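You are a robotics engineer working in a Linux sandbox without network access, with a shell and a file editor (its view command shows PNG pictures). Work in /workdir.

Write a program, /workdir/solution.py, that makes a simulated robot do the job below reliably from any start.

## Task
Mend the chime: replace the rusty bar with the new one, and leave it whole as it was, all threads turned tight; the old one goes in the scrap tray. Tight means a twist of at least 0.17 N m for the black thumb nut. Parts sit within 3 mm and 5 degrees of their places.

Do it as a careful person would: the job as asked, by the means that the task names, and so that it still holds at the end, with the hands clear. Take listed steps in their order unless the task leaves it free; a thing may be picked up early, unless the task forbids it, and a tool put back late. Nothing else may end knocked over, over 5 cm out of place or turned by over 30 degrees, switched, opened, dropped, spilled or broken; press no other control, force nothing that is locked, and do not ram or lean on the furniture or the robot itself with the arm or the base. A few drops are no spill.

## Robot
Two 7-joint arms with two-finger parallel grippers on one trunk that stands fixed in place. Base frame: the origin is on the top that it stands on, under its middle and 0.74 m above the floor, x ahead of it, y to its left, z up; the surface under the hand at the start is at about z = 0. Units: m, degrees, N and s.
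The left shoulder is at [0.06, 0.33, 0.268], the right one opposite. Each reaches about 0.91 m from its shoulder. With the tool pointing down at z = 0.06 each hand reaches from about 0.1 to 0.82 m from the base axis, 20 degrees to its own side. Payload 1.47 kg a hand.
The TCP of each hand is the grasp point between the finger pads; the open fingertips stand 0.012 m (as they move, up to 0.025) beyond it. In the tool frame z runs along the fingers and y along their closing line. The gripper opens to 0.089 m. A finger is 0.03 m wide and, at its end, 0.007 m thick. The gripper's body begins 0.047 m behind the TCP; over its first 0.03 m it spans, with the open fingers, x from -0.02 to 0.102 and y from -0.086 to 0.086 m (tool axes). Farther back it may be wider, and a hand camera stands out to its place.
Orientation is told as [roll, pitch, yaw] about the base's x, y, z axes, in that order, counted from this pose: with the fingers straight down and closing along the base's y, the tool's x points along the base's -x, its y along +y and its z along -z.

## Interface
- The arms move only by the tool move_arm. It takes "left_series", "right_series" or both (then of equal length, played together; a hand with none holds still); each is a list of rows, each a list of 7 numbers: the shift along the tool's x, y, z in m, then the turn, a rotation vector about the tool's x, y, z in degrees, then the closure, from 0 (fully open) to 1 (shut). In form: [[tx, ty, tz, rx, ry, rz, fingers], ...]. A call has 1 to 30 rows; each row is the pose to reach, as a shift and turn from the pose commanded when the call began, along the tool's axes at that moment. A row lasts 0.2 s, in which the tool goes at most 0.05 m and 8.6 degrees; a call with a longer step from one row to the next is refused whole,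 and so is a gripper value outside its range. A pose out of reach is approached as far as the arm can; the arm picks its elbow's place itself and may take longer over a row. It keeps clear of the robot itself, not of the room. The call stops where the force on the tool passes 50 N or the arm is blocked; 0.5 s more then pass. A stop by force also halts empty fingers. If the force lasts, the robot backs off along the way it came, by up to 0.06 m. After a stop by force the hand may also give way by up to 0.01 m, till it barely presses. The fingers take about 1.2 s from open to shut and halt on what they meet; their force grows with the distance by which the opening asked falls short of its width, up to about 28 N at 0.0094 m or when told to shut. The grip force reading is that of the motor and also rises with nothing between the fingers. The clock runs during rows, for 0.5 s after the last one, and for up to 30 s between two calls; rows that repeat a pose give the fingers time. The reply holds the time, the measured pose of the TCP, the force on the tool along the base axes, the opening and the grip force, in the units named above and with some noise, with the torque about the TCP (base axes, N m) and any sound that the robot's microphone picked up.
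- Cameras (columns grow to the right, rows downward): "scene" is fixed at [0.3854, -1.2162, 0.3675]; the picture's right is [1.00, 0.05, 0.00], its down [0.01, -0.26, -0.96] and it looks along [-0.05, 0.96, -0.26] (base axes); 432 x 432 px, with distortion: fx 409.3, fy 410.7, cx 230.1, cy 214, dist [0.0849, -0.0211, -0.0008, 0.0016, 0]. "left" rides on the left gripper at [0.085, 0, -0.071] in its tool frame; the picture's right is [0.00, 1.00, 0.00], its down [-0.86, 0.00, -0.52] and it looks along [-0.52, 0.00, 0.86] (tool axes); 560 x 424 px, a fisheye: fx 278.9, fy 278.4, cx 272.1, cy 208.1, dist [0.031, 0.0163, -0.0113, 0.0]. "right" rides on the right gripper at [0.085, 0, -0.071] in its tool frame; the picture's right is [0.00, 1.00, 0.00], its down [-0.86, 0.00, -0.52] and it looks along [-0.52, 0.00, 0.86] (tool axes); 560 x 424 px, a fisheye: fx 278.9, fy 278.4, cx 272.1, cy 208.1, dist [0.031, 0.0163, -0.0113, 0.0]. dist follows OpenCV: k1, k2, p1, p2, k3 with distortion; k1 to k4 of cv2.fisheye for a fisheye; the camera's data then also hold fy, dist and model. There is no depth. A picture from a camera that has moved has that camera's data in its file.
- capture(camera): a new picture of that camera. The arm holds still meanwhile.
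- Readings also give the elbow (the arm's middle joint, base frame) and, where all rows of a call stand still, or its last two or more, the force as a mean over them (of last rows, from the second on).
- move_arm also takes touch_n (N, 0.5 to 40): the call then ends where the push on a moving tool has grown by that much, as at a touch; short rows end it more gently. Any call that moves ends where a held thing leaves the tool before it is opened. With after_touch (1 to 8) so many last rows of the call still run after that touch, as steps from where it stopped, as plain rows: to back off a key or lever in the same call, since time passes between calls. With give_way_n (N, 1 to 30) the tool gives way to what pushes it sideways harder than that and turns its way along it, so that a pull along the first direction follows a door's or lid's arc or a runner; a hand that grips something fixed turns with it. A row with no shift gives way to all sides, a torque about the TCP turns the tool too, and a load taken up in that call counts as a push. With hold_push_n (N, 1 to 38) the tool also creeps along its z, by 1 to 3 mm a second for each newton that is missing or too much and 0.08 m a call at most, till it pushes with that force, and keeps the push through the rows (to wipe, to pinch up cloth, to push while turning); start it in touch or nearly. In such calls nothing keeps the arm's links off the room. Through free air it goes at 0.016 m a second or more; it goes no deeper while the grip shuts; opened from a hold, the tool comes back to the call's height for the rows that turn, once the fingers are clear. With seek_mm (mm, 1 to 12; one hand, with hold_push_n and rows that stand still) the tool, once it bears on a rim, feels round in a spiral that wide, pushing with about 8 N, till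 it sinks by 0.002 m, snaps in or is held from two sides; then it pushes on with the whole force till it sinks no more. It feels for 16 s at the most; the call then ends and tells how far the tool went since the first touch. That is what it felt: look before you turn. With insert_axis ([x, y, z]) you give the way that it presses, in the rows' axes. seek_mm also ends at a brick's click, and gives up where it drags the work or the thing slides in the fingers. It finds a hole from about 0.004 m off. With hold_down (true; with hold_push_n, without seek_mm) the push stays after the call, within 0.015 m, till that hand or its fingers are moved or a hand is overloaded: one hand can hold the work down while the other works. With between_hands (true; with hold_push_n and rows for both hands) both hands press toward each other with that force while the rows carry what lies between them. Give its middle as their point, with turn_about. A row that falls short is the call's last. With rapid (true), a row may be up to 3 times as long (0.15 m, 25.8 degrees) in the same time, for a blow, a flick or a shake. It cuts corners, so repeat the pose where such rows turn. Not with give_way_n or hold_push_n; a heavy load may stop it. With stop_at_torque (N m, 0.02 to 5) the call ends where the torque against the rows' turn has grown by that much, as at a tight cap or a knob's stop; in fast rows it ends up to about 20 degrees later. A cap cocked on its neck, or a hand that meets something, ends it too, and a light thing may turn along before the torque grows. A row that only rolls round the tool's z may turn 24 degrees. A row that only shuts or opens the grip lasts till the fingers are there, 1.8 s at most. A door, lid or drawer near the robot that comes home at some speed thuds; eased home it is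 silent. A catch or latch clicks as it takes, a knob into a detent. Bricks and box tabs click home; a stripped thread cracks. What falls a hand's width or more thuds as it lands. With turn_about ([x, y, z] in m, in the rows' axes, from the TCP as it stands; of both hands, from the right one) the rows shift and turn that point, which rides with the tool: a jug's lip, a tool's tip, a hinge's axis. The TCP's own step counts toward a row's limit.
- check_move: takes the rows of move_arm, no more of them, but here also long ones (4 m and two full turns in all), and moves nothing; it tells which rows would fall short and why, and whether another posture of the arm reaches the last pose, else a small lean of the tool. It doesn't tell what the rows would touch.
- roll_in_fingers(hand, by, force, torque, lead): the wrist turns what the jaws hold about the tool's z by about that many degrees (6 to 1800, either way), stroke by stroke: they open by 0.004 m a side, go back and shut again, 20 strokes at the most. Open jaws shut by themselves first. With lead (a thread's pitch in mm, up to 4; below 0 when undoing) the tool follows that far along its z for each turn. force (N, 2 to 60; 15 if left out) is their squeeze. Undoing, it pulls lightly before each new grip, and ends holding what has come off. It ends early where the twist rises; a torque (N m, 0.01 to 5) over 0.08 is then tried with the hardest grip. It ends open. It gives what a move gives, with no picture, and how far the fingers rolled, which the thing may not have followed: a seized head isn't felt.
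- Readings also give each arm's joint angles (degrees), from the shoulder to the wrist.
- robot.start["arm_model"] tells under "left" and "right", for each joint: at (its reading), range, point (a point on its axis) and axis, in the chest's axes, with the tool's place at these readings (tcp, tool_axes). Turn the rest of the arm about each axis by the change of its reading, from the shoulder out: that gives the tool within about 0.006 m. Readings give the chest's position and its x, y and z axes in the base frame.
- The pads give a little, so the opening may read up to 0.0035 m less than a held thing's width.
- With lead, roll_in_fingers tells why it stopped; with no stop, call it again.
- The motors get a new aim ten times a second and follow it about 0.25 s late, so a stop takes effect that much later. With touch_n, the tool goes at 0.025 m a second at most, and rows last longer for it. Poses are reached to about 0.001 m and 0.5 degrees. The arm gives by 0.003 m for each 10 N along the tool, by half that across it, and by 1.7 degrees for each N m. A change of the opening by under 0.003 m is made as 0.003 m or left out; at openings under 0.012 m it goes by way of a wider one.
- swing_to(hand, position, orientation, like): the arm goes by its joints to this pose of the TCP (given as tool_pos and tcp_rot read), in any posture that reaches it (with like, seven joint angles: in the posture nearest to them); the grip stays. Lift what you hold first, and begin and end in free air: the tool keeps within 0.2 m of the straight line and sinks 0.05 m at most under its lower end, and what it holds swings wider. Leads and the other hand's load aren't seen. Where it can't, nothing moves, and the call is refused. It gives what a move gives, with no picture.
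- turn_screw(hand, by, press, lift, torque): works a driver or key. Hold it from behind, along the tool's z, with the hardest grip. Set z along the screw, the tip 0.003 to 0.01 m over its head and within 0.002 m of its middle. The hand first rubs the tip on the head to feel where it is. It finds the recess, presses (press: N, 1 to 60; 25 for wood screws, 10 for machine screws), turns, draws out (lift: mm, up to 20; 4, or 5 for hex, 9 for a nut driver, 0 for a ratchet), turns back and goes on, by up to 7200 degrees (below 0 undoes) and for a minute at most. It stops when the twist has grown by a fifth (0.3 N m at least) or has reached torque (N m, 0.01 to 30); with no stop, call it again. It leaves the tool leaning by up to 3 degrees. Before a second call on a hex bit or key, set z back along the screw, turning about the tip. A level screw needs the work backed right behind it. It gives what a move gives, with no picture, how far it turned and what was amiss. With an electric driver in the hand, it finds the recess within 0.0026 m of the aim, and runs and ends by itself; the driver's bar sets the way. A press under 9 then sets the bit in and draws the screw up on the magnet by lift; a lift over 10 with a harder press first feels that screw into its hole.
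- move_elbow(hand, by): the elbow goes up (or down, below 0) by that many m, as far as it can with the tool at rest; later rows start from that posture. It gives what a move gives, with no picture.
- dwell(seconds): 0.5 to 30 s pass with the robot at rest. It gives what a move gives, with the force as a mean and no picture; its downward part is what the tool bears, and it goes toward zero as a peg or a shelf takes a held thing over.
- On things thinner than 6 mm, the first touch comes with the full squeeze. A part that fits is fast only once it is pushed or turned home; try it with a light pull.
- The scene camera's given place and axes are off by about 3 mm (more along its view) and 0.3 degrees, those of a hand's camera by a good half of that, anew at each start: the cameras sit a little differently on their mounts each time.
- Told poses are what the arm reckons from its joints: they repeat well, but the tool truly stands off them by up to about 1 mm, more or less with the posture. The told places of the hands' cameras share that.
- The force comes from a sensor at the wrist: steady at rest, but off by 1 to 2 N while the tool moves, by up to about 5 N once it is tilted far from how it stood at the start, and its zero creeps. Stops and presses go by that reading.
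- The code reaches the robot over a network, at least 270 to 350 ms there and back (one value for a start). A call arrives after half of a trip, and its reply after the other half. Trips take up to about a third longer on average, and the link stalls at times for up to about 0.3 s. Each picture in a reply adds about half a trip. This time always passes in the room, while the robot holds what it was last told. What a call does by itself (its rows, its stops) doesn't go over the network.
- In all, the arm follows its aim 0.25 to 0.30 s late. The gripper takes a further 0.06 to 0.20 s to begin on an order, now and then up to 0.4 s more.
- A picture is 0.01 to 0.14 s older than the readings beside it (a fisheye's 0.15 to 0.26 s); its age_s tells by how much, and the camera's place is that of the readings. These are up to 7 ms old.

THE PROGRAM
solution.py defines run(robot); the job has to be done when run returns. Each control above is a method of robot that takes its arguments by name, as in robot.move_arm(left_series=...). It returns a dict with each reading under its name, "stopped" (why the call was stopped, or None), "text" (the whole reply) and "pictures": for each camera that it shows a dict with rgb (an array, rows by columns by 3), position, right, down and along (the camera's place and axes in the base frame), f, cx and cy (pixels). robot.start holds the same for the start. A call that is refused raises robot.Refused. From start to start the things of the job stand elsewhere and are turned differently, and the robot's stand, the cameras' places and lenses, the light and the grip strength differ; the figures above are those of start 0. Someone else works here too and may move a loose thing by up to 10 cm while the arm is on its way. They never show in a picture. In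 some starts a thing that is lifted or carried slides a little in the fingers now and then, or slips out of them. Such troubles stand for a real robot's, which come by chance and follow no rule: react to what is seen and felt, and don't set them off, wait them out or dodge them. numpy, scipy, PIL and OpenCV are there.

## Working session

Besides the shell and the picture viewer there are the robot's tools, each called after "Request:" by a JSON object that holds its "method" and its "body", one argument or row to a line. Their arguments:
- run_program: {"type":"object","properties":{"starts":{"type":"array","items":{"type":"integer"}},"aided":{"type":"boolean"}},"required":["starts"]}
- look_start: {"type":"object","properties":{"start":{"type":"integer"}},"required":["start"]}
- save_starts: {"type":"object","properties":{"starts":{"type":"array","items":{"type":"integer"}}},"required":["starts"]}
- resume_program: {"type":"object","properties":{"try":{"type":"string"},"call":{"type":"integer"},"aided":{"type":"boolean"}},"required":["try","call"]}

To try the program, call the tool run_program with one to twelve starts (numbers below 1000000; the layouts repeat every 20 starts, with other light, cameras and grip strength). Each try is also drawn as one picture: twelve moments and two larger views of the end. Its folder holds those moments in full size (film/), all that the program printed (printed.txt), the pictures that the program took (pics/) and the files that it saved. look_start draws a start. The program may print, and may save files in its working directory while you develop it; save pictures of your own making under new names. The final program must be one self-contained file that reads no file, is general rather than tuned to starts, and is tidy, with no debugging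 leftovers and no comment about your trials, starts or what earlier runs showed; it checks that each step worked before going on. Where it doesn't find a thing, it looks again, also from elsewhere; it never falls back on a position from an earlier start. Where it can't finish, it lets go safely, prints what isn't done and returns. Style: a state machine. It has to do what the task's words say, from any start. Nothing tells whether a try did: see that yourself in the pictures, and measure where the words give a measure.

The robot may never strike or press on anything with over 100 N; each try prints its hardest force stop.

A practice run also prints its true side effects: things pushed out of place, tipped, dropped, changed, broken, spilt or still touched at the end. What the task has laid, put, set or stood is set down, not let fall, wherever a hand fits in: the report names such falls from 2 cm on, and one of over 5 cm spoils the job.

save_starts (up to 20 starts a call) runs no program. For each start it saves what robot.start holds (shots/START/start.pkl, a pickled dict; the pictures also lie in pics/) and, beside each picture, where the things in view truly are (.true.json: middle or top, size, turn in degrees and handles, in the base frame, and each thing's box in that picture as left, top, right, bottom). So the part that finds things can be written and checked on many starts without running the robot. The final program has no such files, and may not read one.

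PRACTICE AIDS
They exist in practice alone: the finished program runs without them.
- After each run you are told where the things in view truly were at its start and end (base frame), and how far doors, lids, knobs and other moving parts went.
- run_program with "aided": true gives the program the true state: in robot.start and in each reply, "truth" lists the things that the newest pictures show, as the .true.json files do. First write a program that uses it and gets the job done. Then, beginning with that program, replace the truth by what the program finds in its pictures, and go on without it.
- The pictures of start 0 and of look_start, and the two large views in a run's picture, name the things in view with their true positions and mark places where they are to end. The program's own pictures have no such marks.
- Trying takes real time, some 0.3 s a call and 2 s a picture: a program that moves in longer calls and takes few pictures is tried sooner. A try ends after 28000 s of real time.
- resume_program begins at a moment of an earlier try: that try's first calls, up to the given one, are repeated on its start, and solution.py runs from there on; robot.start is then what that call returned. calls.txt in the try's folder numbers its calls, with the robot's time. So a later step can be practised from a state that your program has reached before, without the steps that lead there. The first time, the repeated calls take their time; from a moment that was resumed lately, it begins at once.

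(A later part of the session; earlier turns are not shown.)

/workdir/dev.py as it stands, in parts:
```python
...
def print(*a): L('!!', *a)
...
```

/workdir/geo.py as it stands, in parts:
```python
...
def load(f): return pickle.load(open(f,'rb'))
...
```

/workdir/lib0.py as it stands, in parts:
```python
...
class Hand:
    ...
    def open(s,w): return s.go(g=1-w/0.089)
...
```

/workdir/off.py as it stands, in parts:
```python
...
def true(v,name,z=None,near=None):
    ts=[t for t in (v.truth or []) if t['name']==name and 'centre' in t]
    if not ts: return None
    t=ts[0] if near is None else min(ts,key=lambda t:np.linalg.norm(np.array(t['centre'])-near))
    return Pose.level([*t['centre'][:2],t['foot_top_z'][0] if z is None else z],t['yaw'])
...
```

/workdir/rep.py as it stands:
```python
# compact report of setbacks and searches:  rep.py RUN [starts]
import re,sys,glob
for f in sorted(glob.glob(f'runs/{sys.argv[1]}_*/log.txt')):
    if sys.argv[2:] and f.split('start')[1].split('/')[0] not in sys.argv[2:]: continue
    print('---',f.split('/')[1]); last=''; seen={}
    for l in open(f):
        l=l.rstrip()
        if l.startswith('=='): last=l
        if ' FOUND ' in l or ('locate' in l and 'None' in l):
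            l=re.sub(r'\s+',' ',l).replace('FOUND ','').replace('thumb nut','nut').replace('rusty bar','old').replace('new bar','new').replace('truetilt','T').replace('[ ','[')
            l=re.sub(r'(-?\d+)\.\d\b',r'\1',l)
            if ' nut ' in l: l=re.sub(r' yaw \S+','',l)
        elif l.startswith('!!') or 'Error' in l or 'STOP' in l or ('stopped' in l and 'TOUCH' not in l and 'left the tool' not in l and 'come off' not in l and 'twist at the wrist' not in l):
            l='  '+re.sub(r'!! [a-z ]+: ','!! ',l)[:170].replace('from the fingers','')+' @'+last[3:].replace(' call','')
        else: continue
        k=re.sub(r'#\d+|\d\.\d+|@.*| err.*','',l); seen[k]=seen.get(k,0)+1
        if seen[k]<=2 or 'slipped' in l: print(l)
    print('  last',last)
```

```bash
cd /workdir && sed -n 292,340p job.py; ls runs | tail -20; python rep.py 031 | cut -c1-200 | head -150
```

```text
    def __init__(self, robot):
        super().__init__(robot)
        self.to_undo = [STUD_U, -STUD_U]
        self.to_fit = []
        self.to_snug = []

    def find_chime(self):
        for arm in self.arms:
            arm.rise(SAFE_HEIGHT)
        for turn in (0, 60, -60, 120, -120):
            fits = []
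            for arm in self.arms:
                arm.go(arm.aim.p, bearing(arm.aim.p - arm.shoulder) + turn, rest=1)
                fits.append(recognise([arm.look()], CLOSED_CHIME, arm.aim.p, 0.55))
            if any(fits):
                pose = min(filter(None, fits), key=lambda found: found.doubt).pose
                self.chime = Item(CLOSED_CHIME, Pose.level(pose.p * FLAT, pose.yaw).facing(bearing(pose.p)))
                self.near, self.far = sorted(self.arms, key=lambda arm: span(arm.shoulder - pose.p))
                self.side = 1 if self.chime.pose.into(self.far.shoulder)[1] > 0 else -1
                return self.survey_table
        raise Setback("the chime is not to be seen")

    def survey_table(self):
        near, views = self.use(self.near), []
        self.calibrate(near, 0.03, (80, 40, 0))
        for u, v in ((0.25, -0.03), (0.42, -0.12), (0.56, -0.1), (0.45, 0.05), (0.35, -0.22)):
            self.travel(near, near.in_reach(self.point(u, v, SAFE_HEIGHT)), self.heading(0))
            views.append(near.look())
            if len(views) >= 3:
                tray = recognise(views, TRAY, self.point(0.35, 0.0, 0.0), 0.4)
                new_bar = recognise(views, NEW_BAR, self.point(0.35, 0.0, 0.0), 0.4, CARD_REST)
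                if tray and new_bar:
                    self.tray = Item(TRAY, tray.pose.facing(self.heading(0)))
                    self.new_bar = Item(NEW_BAR, new_bar.pose)
                    self.cover_spot = Item(None, self.free_spot(views))
                    return self.loosen_cover
        raise Setback("the new bar or the scrap tray is not to be seen")

    def free_spot(self, views):
        """A place on the bare table for the cover, in easy reach and with room all round."""
        u, v = np.meshgrid(np.arange(0.0, 0.9, 0.007), np.arange(-0.5, 0.5, 0.005))
        grid = self.chime.pose.out(np.dstack([u, v, np.zeros_like(u)]))
        bare = np.max([view.likeness("green", grid) for view in views], axis=0) > 0.5
        room = 0.005 * cv2.distanceTransform(cv2.medianBlur(bare.astype(np.uint8), 3), cv2.DIST_C, 3)
        reach = np.linalg.norm(grid - self.near.shoulder, axis=2)
        merit = np.where((u > 0.3) & (reach < 0.66), np.minimum(room, 0.13) - 0.1 * np.abs(reach - 0.48), 0.0)
        if merit.max() < 0.07:
            raise Setback("there is no room to lay the cover down")
        return Pose.level(grid[np.unravel_index(merit.argmax(), merit.shape)] * FLAT, self.heading(0))
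029_start0
029_start10
029_start11
029_start14
029_start16
029_start19
029_start8
029_start9
030_start0
030_start14
030_start16
030_start19
031_start0
031_start11
031_start12
031_start13
031_start14
031_start15
031_start19
031_start9
--- 031_start0
  !! the thumb nut slipped  @lay_nut_aside 106
 #35 0 nut [201 -19 12] tilt 90 axis 5 err [-0 -0 -0] T 90
 #44 0.89 nut [124 33 30] tilt 90 axis -0 err [-0 -0 0] T 90
 #53 0.97 nut [128 33 17] tilt 1 err [-0 -0 -0] T 0
  !! the thumb nut slipped  @lay_nut_aside 252
 #71 0.47 nut [-4 -23 33] tilt 33 axis 5 err [-0 -2 -1] T 108
  !! something keeps the fingers from the thumb nut @recover_nut 258
 #78 0 nut [7 -14 47] tilt 115 axis -125 err [2 -2 1] T 108
  !! something keeps the fingers from the thumb nut @recover_nut 285
 #85 0.47 nut [2 -22 28] tilt 18 axis -157 err [-2 -2 -5] T 107
 #92 0.54 nut [4 -23 32] tilt 29 axis 169 err [-1 -2 -2] T 107
 #99 0.52 nut [-4 -23 34] tilt 36 axis 0 err [-1 -2 -1] T 108
 #106 0.62 nut [-0 -13 44] tilt 110 axis -90 err [-0 -0 -0] T 108
 #113 0.55 nut [-4 -22 33] tilt 30 axis 0 err [-2 -2 -1] T 108
 #120 0.52 nut [-5 -23 35] tilt 40 axis 4 err [-1 -2 -0] T 108
 #127 0.52 nut [3 -22 30] tilt 18 axis -164 err [-1 -3 -4] T 108
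 #134 0.53 nut [4 -23 32] tilt 20 axis -177 err [-0 -3 -1] T 108
 #141 0.57 nut [2 -13 48] tilt 124 axis -98 err [1 -1 1] T 108
 #148 0.58 nut [-0 -12 44] tilt 111 axis -89 err [-0 -0 0] T 108
 #155 0.58 nut [0 -12 44] tilt 108 axis -91 err [0 -0 -0] T 108
 #162 0.55 nut [-0 -12 43] tilt 106 axis -89 err [-0 -0 -0] T 108
 #169 0.55 nut [0 -13 42] tilt 109 axis -92 err [-0 -0 -1] T 108
  !! Not done: undoing the thumb nuts, scrapping the rusty bar, seating the new bar, tightening the thumb nuts, putting the cover on, clearing the hands. @recover_nut 654
  last == recover_nut call 654
--- 031_start11
  !! the thumb nut slipped  @lay_nut_aside 107
 #34 0.89 nut [245 3 12] tilt 89 axis 83 err [1 -0 0] T 90
 #43 0 nut [146 35 30] tilt 90 axis 180 err [0 -1 -0] T 90
 #52 0.96 nut [147 30 18] tilt 0 err [1 -1 0] T 0
  !! the thumb nut slipped  @lay_nut_aside 252
  !! the left arm fell short: out of reach @recover_nut 261
 #74 0.89 nut [195 -21 2] tilt 22 axis 59 err [1 -0 -0] T 33
  !! something keeps the fingers from the thumb nut @recover_nut 269
 #81 0.92 nut [195 -22 4] tilt 45 axis 42 err [0 -0 -0] T 47
  !! something keeps the fingers from the thumb nut @recover_nut 301
 #88 0.92 nut [195 -22 4] tilt 42 axis 41 err [0 -0 -0] T 47
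 #95 0.91 nut [195 -22 4] tilt 42 axis 39 err [0 -0 -0] T 47
 #102 0.88 nut [195 -22 5] tilt 45 axis 43 err [0 -0 0] T 47
 #109 0.88 nut [195 -22 4] tilt 45 axis 41 err [0 -0 -0] T 47
 #116 0.91 nut [195 -22 4] tilt 44 axis 41 err [0 -0 -0] T 47
 #123 0 nut [195 -22 4] tilt 45 axis 40 err [0 -0 -0] T 47
 #130 0.91 nut [195 -22 4] tilt 44 axis 41 err [0 -0 -0] T 47
 #137 0.91 nut [195 -22 4] tilt 44 axis 40 err [0 -0 -0] T 47
 #144 0.89 nut [195 -22 4] tilt 44 axis 40 err [0 -0 -0] T 47
 #151 0 nut [195 -22 4] tilt 45 axis 41 err [0 -0 -0] T 47
 #158 0.91 nut [195 -22 4] tilt 44 axis 39 err [0 -0 -0] T 47
 #165 0.88 nut [195 -22 4] tilt 43 axis 37 err [0 -0 -0] T 47
  !! Not done: undoing the thumb nuts, scrapping the rusty bar, seating the new bar, tightening the thumb nuts, putting the cover on, clearing the hands. @recover_nut 631
  last == recover_nut call 631
--- 031_start12
  !! the thumb nut slipped  @lay_nut_aside 107
 #34 0.89 nut [209 -53 15] tilt 179 axis 141
  !! something keeps the fingers from the thumb nut @recover_nut 113
 #41 0 nut [209 -53 15] tilt 178 axis 160
  !! something keeps the fingers from the thumb nut @recover_nut 145
 #48 0.93 nut [209 -53 15] tilt 179 axis 157
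 #57 0.97 nut [136 32 34] tilt 179 axis -174 err [0 1 0] T 180
 #66 0.93 nut [108 32 18] tilt 7 axis 1 err [0 1 -0] T 7
  !! the rusty bar slipped  @scrap_old_bar 323
 #98 0.83 old [90 -36 39] yaw 160 tilt 6 axis -19 err [0 0 -0] yaw 0 T 7
  !! the new bar slipped  @seat_new_bar 413
 #120 0.87 new [171 -32 13] yaw -176 tilt 10 axis 4 err [0 0 -0] yaw 0 T 11
  !! the new bar slipped  @seat_new_bar 435
 #131 0.91 new [135 -36 23] yaw 179 tilt 18 axis -0 err [0 0 -1] yaw -0 T 19
  !! the thumb nut slipped  @start_nut 541
 #155 0.93 nut [121 18 17] tilt 2 err [0 -0 0] T 0
  !! the thumb nut slipped  @start_nut 584
  !! the left arm fell short: out of reach @recover_nut 605
 #170 0.99 nut [129 -45 33] tilt 177 axis -131 err [0 0 0] T 180
 #179 0.96 nut [134 32 33] tilt 179 axis -82 err [0 -0 0] T 180
 #188 0.93 nut [109 27 18] tilt 10 axis -2 err [-0 1 -0] T 7
  !! the thumb nut has not caught its thread @start_nut 708
  !! the thumb nut is not where it was left @start_nut 807
 #214 locate nut None
 #220 0 nut [470 -130 -6] tilt 112 axis 94 err [166 -427 -71] T 0
    * 842 r 1858.8 [ 471.5 -122.1   83.4] F [0.5, -0.1, 0.9] Mz -0.04 w 0.0385 J [-53, 16, 17, 122, -7, 41, -77]  stops so far: 1, the hardest at 55 N stopped in row 5 (rig @recover_nut 810
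  !! the right arm fell short: stopped in row 5 (right hand): the force on the tool passed its limit at 55 N (the readings are from after the stop); the commanded pose is n @recover_nut 810
 #223 locate nut None
 #229 0.42 nut [473 -130 -4] tilt 110 axis 94 err [168 -428 -68] T 0
    * 877 r 1916.8 [ 483.0 -119.4   83.8] F [-0.6, -0.1, 5.1] Mz -0.03 w 0.0356 J [-31, 17, -3, 121, 1, 40, -83]  stops so far: 2, the hardest at 73 N stopped in row 5 (rig @recover_nut 844
  !! the right arm fell short: stopped in row 5 (right hand): the force on the tool passed its limit at 73 N (the readings are from after the stop); the commanded pose is n @recover_nut 844
 #235 0.43 nut [498 -126 -1] tilt 113 axis 93 err [188 -445 -66] T 0
    * 899 r 1952.5 [ 507.2 -116.7   84.1] F [2.2, -1.1, 4.7] Mz -0.02 w 0.0328 J [-33, 20, -2, 115, 1, 42, -82]  stops so far: 3, the hardest at 73 N stopped in row 5 (righ @recover_nut 879
  !! the right arm fell short: stopped in row 5 (right hand): the force on the tool passed its limit at 73 N (the readings are from after the stop); the commanded pose is n @recover_nut 879
 #241 0.43 nut [533 -123 -2] tilt 112 axis 93 err [214 -468 -67] T 0
    * 922 r 1989.2 [ 541.1 -112.6   84.1] F [-1.3, 0.9, 6.2] Mz -0.04 w 0.0323 J [-35, 26, 0, 106, 0, 45, -81]  stops so far: 4, the hardest at 73 N stopped in row 5 (right @recover_nut 901
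  !! the right arm fell short: stopped in row 5 (right hand): the force on the tool passed its limit at 60 N (the readings are from after the stop); the commanded pose is n @recover_nut 901
 #250 0.44 nut [473 -123 0] tilt 119 axis 92 err [173 -424 -65] T 0
    * 951 r 2043.5 [ 472.5 -115.0   83.6] F [-1.4, -0.6, 3.8] Mz 0.01 w 0.0376 J [-10, 18, -25, 121, 11, 42, -88]  stops so far: 5, the hardest at 73 N stopped in row 5 (ri @recover_nut 924
  !! the right arm fell short: stopped in row 5 (right hand): the force on the tool passed its limit at 72 N (the readings are from after the stop); the commanded pose is n @recover_nut 924
 #259 0.43 nut [460 -124 0] tilt 119 axis 92 err [164 -415 -65] T 0
    * 981 r 2096.4 [ 460.6 -115.2   83.7] F [-0.7, -0.5, 2.5] Mz -0.06 w 0.0381 J [13, 21, -49, 123, 23, 44, -96]  stops so far: 6, the hardest at 73 N stopped in row 5 (ri @recover_nut 953
  !! the right arm fell short: stopped in row 5 (right hand): the force on the tool passed its limit at 52 N (the readings are from after the stop); the commanded pose is n @recover_nut 953
  !! the right arm fell short: out of reach @recover_nut 983
  !! the right arm fell short: out of reach @recover_nut 1004
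  !! Not done: tightening the thumb nuts, putting the cover on, clearing the hands. @recover_nut 1004
  last == recover_nut call 1004
--- 031_start13
  !! the thumb nut slipped  @lay_nut_aside 108
  !! the left arm fell short: out of reach @recover_nut 114
 #37 0.42 nut [185 6 10] tilt 88 axis -179 err [0 -0 -2] T 90
  !! something keeps the fingers from the thumb nut @recover_nut 122
 #44 0.81 nut [169 6 12] tilt 89 axis -0 err [0 0 -0] T 90
  !! something keeps the fingers from the thumb nut @recover_nut 153
 #51 0.82 nut [169 6 12] tilt 89 axis 1 err [0 0 -0] T 90
 #58 0.83 nut [169 6 12] tilt 89 axis 1 err [0 -0 -0] T 90
 #65 0.82 nut [169 6 12] tilt 88 axis 1 err [0 0 -0] T 90
 #72 0.84 nut [169 6 12] tilt 89 axis -1 err [0 0 -0] T 90
 #79 0.82 nut [169 6 12] tilt 88 axis -0 err [0 0 -0] T 90
 #86 0.85 nut [169 6 11] tilt 88 axis 1 err [0 0 -0] T 90
 #93 0.83 nut [169 6 12] tilt 89 axis -0 err [0 0 -0] T 90
 #100 0.85 nut [169 6 12] tilt 89 axis 0 err [0 0 -0] T 90
 #107 0.81 nut [169 6 12] tilt 88 axis 0 err [0 0 -0] T 90
 #114 0.84 nut [169 6 12] tilt 88 axis 1 err [0 0 -0] T 90
 #121 0.85 nut [169 6 12] tilt 88 axis 0 err [0 0 -0] T 90
 #135 0.85 nut [169 5 12] tilt 89 axis 0 err [0 0 -0] T 90
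 #142 0.86 nut [169 6 11] tilt 89 axis 0 err [0 0 -0] T 90
  !! Not done: undoing the thumb nuts, scrapping the rusty bar, seating the new bar, tightening the thumb nuts, putting the cover on, clearing the hands. @recover_nut 568
  last == recover_nut call 568
--- 031_start14
  !! the thumb nut slipped  @lay_nut_aside 107
 #34 0.91 nut [118 -42 34] tilt 179 axis -174 err [0 0 0] T 180
 #43 0.97 nut [135 31 34] tilt 179 axis 149 err [0 -0 -0] T 180
 #52 0.84 nut [109 36 19] tilt 1 err [0 -0 0] T 0
  !! the thumb nut slipped  @lay_nut_aside 251
 #73 0.97 nut [126 25 34] tilt 179 axis 164 err [0 0 -0] T 180
 #82 0.87 nut [113 31 18] tilt 1 err [0 -0 0] T 0
  !! the rusty bar slipped  @scrap_old_bar 354
 #105 0.98 old [0 -46 49] yaw -179 tilt 0 err [-0 -0 -0] yaw 0 T 0
  !! the rusty bar slipped  @scrap_old_bar 386
 #116 0.84 old [146 -25 18] yaw 148 tilt 8 axis -32 err [-0 -1 -0] yaw -1 T 171
  !! something keeps the fingers from the rusty bar @scrap_old_bar 422
 #124 0.84 old [146 -25 18] yaw 148 tilt 8 axis -32 err [-0 -0 -0] yaw -0 T 171
  !! something keeps the fingers from the rusty bar @scrap_old_bar 451
 #132 0 old [146 -25 18] yaw 148 tilt 8 axis -32 err [-0 -0 -0] yaw -1 T 171
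  !! the new bar slipped  @seat_new_bar 523
 #152 0.87 new [244 -13 16] yaw -176 tilt 0 err [0 -0 -0] yaw 0 T 0
  !! the new bar slipped  @seat_new_bar 542
 #162 0.87 new [229 -31 0] yaw 176 tilt 0 err [0 -0 0] yaw 0 T 0
  !! something keeps the fingers from the new bar @seat_new_bar 578
 #169 0.92 new [229 -32 -0] yaw 176 tilt 0 err [-0 -1 -0] yaw -0 T 0
  !! something keeps the fingers from the new bar @seat_new_bar 605
 #176 0.91 new [229 -32 -0] yaw 176 tilt 0 err [-0 -0 -0] yaw -0 T 0
 #183 0 new [229 -32 -0] yaw 176 tilt 0 err [-0 -0 -0] yaw -0 T 0
  !! the thumb nut is no longer where it was @start_nut 722
  !! the left arm fell short: out of reach @start_nut 736
  !! the left arm fell short: out of reach @start_nut 739
  !! Not done: tightening the thumb nuts, putting the cover on, clearing the hands. @start_nut 795
  last == start_nut call 795
```

```bash
cd /workdir && python - <<'E'
import json,glob,numpy as np,math
for s in range(20):
    T={}
    for f in glob.glob(f'shots/{s}/pics/*.true.json'):
        d=json.load(open(f)); d=d if isinstance(d,list) else d.get('things',d)
        for t in d: T.setdefault(t['name'],t)
    if s==0: print({k:(v.get('size')) for k,v in T.items()})
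    c=T['door chime base']; cc=np.array(c.get('centre')); y=c['yaw']
    b=math.degrees(math.atan2(cc[1],cc[0]))
    if abs((y-b+180)%360-180)>90: y+=180
    R=np.array([[math.cos(math.radians(y)),-math.sin(math.radians(y))],[math.sin(math.radians(y)),math.cos(math.radians(y))]])
    out=[]
    for k,t in T.items():
        if any(w in k for w in ('card','new','leaf','tray','sheet')) and 'centre' in t:
            p=(np.array(t['centre'])[:2]-cc[:2])@R
            out.append(f"{k[:9]} {p[0]:.3f} {p[1]:.3f} y{(t['yaw']-y+90)%180-90:.0f}")
    print(s,' | '.join(sorted(out)))
E
```

```text
{'new bar': [0.152, 0.028, 0.004], 'chime cover': [0.209, 0.151, 0.078], 'scrap tray': [0.19, 0.1], 'leaflet': [0.42, 0.193, 0.265], 'card rest': [0.12, 0.06, 0.017], 'door chime base': [0.3, 0.18, 0.061]}
0 card rest 0.277 -0.098 y-21 | leaflet 0.158 0.243 y-1 | new bar 0.277 -0.098 y-21
1 card rest 0.259 -0.100 y8 | leaflet 0.191 0.363 y-7 | new bar 0.259 -0.100 y8
2 card rest 0.264 -0.062 y9 | leaflet 0.179 0.310 y13 | new bar 0.264 -0.062 y9
3 card rest 0.254 0.011 y-33 | leaflet 0.138 0.347 y-4 | new bar 0.254 0.011 y-33
4 card rest 0.266 0.011 y-4 | leaflet 0.255 0.299 y-7 | new bar 0.266 0.011 y-4
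5 card rest 0.260 0.081 y-39 | leaflet 0.168 0.376 y-5 | new bar 0.260 0.081 y-39
6 card rest 0.274 -0.121 y-3 | leaflet 0.173 0.327 y4 | new bar 0.274 -0.121 y-3
7 card rest 0.260 -0.064 y-14 | leaflet 0.216 0.303 y-4 | new bar 0.260 -0.064 y-14
8 card rest 0.241 -0.118 y32 | leaflet 0.244 0.357 y9 | new bar 0.241 -0.118 y32
9 card rest 0.162 -0.176 y-33 | leaflet 0.268 0.305 y3 | new bar 0.162 -0.176 y-33
10 card rest 0.276 -0.113 y4 | leaflet 0.287 0.317 y-15 | new bar 0.276 -0.113 y4
11 card rest 0.246 -0.049 y12 | leaflet 0.224 0.343 y6 | new bar 0.246 -0.049 y12
12 card rest 0.254 -0.097 y0 | leaflet 0.173 0.264 y-2 | new bar 0.254 -0.097 y0
13 card rest 0.242 0.064 y23 | leaflet 0.233 0.311 y-19 | new bar 0.242 0.064 y23
14 card rest 0.284 0.042 y19 | leaflet 0.137 0.260 y8 | new bar 0.284 0.042 y19
15 card rest 0.264 -0.076 y3 | leaflet 0.187 0.305 y-17 | new bar 0.264 -0.076 y3
16 card rest 0.247 -0.012 y7 | leaflet 0.172 0.268 y17 | new bar 0.247 -0.012 y7
17 card rest 0.246 -0.030 y-19 | leaflet 0.203 0.364 y4 | new bar 0.246 -0.030 y-19
18 card rest 0.278 -0.097 y4 | leaflet 0.134 0.350 y13 | new bar 0.278 -0.097 y4
19 card rest 0.261 -0.086 y-12 | leaflet 0.329 0.255 y-9 | new bar 0.261 -0.086 y-12
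```

```bash
cd /workdir && python rep.py 031 9 15 19 | cut -c1-190 | head -70
```

```text
--- 031_start15
  !! the thumb nut slipped  @lay_nut_aside 108
  !! the left arm fell short: out of reach @recover_nut 114
 #37 1 nut [133 -17 33] tilt 179 axis 179 err [0 -0 0] T 180
 #46 0.98 nut [133 32 33] tilt 178 axis 161 err [0 -0 0] T 180
 #55 0.92 nut [120 27 30] tilt 89 axis -11 err [-0 -0 0] T 90
 #64 0.96 nut [129 33 17] tilt 1 err [-0 -0 0] T 0
  !! the thumb nut slipped  @lay_nut_aside 293
 #82 0.98 nut [27 -46 67] tilt 89 axis 54 err [0 0 0] T 90
 #91 0.92 nut [124 34 30] tilt 88 axis 1 err [0 0 -0] T 90
    * 371 r 986.9 [116.7  32.4  46.7] F [-0.8, -0.5, -0.2] Mz 0.11 w 0.0245 J [9, -4, 35, 165, -74, 49, 156] {'touch_n': 3} stops so far: 1, the hardest at 54 N stopped in  @recover_nut 335
 #100 0.95 nut [127 34 18] tilt 1 err [-0 -0 0] T 0
  !! the right arm fell short: out of reach @scrap_old_bar 393
  !! the right arm fell short: out of reach @scrap_old_bar 413
  !! Not done: scrapping the rusty bar, seating the new bar, tightening the thumb nuts, putting the cover on, clearing the hands. @scrap_old_bar 749
  last == scrap_old_bar call 749
--- 031_start19
  !! the thumb nut slipped  @lay_nut_aside 104
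  !! the right arm fell short: out of reach @recover_nut 113
 #38 0.91 nut [162 -34 15] tilt 179 axis 166 err [1 -0 0] T 180
 #47 0.96 nut [135 -33 33] tilt 179 axis -175 err [0 -0 0] T 180
 #56 0.88 nut [120 -30 30] tilt 89 axis -2 err [-0 -0 -0] T 90
 #65 0.95 nut [130 -32 18] tilt 1 err [-0 -0 0] T 0
  !! the thumb nut slipped  @lay_nut_aside 254
 #76 0.93 nut [127 -0 17] tilt 1 err [0 -0 0] T 0
  !! the thumb nut slipped  @lay_nut_aside 330
 #94 0.95 nut [89 -13 42] tilt 179 axis -173 err [0 -0 0] T 180
 #103 0.96 nut [135 -32 34] tilt 179 axis 133 err [1 0 0] T 180
 #112 0.94 nut [110 -31 18] tilt 1 err [0 -0 0] T 0
  !! the rusty bar slipped  @scrap_old_bar 466
 #133 locate old None
 #136 locate old None
  !! the rusty bar is not to be seen @scrap_old_bar 502
  !! the rusty bar is not to be seen @scrap_old_bar 544
  !! Not done: scrapping the rusty bar, seating the new bar, tightening the thumb nuts, putting the cover on, clearing the hands. @scrap_old_bar 1126
  last == scrap_old_bar call 1126
--- 031_start9
  !! the thumb nut slipped  @lay_nut_aside 134
 #41 0.99 nut [-44 -45 59] tilt 1 err [1 0 1] T 0
  !! the thumb nut slipped  @lay_nut_aside 156
 #52 0.97 nut [-27 -52 54] tilt 1 err [-0 0 -0] T 0
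  !! the thumb nut slipped  @lay_nut_aside 193
 #64 0.95 nut [117 70 34] tilt 178 axis 160 err [0 0 0] T 180
 #73 0.99 nut [135 32 34] tilt 179 axis 144 err [0 1 0] T 180
 #82 0.91 nut [122 34 30] tilt 89 axis 0 err [0 -0 0] T 90
 #91 0.96 nut [131 32 18] tilt 1 err [0 -0 0] T 0
  !! the rusty bar slipped  @scrap_old_bar 344
 #106 0.83 old [45 -26 38] yaw -177 tilt 46 axis 90 err [0 -0 0] yaw -0 T 47
  !! something keeps the fingers from the rusty bar @scrap_old_bar 373
 #114 0.79 old [44 -54 38] yaw -178 tilt 45 axis 88 err [-0 -0 0] yaw 0 T 47
  !! something keeps the fingers from the rusty bar @scrap_old_bar 405
 #122 0.78 old [44 -81 38] yaw -179 tilt 46 axis 88 err [0 0 0] yaw 0 T 47
 #130 0.79 old [44 -81 39] yaw -179 tilt 46 axis 88 err [0 0 0] yaw 0 T 47
 #138 0 old [44 -81 38] yaw -179 tilt 46 axis 88 err [0 0 0] yaw 0 T 47
 #146 0.75 old [45 -81 39] yaw -179 tilt 46 axis 87 err [0 0 0] yaw -0 T 47
 #154 0.79 old [44 -82 38] yaw -179 tilt 47 axis 88 err [-0 0 0] yaw 0 T 47
 #162 0.78 old [46 -87 38] yaw -179 tilt 47 axis 88 err [0 -0 0] yaw -0 T 47
    * 613 r 1356.5 [ 47.0 -53.2  87.8] F [-0.6, -0.7, -0.3] Mz -0.02 w 0.0367 J [64, -84, -59, 178, -58, 86, 107]  stops so far: 1, the hardest at 50 N stopped in row 4 (ri @scrap_old_bar 59
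  !! the right arm fell short: stopped in row 4 (right hand): the force on the tool passed its limit at 50 N (the readings are from after the stop); the commanded pose is n @scrap_old_bar 59
    * 634 r 1391.0 [45.7 15.8 93.8] F [0.5, -0.5, 2.9] Mz -0.08 w 0.0364 J [83, -49, -58, 162, -40, 78, 106]  stops so far: 2, the hardest at 60 N stopped in row 5 (right h @scrap_old_bar 61
  !! the right arm fell short: stopped in row 5 (right hand): the force on the tool passed its limit at 60 N (the readings are from after the stop); the commanded pose is n @scrap_old_bar 61
    * 655 r 1424.4 [46.2 15.6 92.5] F [-2.7, -3.6, 3.4] Mz -0.04 w 0.0392 J [65, -28, -38, 161, -22, 68, 89]  stops so far: 3, the hardest at 60 N stopped in row 5 (right h @scrap_old_bar 63
  !! the right arm fell short: stopped in row 5 (right hand): the force on the tool passed its limit at 50 N (the readings are from after the stop); the commanded pose is n @scrap_old_bar 63
    * 676 r 1459.1 [46.4 15.6 93.1] F [-2.6, -4.1, 0.9] Mz -0.04 w 0.0392 J [72, -33, -47, 161, -28, 70, 94]  stops so far: 4, the hardest at 60 N stopped in row 5 (right h @scrap_old_bar 65
  !! the right arm fell short: stopped in row 5 (right hand): the force on the tool passed its limit at 50 N (the readings are from after the stop); the commanded pose is n @scrap_old_bar 65
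 #193 0.83 old [49 -27 38] yaw -177 tilt 46 axis 90 err [-0 -0 -0] yaw -0 T 47
 #201 0.83 old [49 -27 39] yaw -177 tilt 47 axis 90 err [0 -0 0] yaw -0 T 47
 #209 0.85 old [49 -27 39] yaw -177 tilt 47 axis 90 err [-0 -0 0] yaw -0 T 47
 #217 0.83 old [49 -27 38] yaw -177 tilt 47 axis 90 err [-0 -0 0] yaw -0 T 47
 #225 0.83 old [49 -27 38] yaw -177 tilt 47 axis 90 err [-0 -0 0] yaw -0 T 47
```

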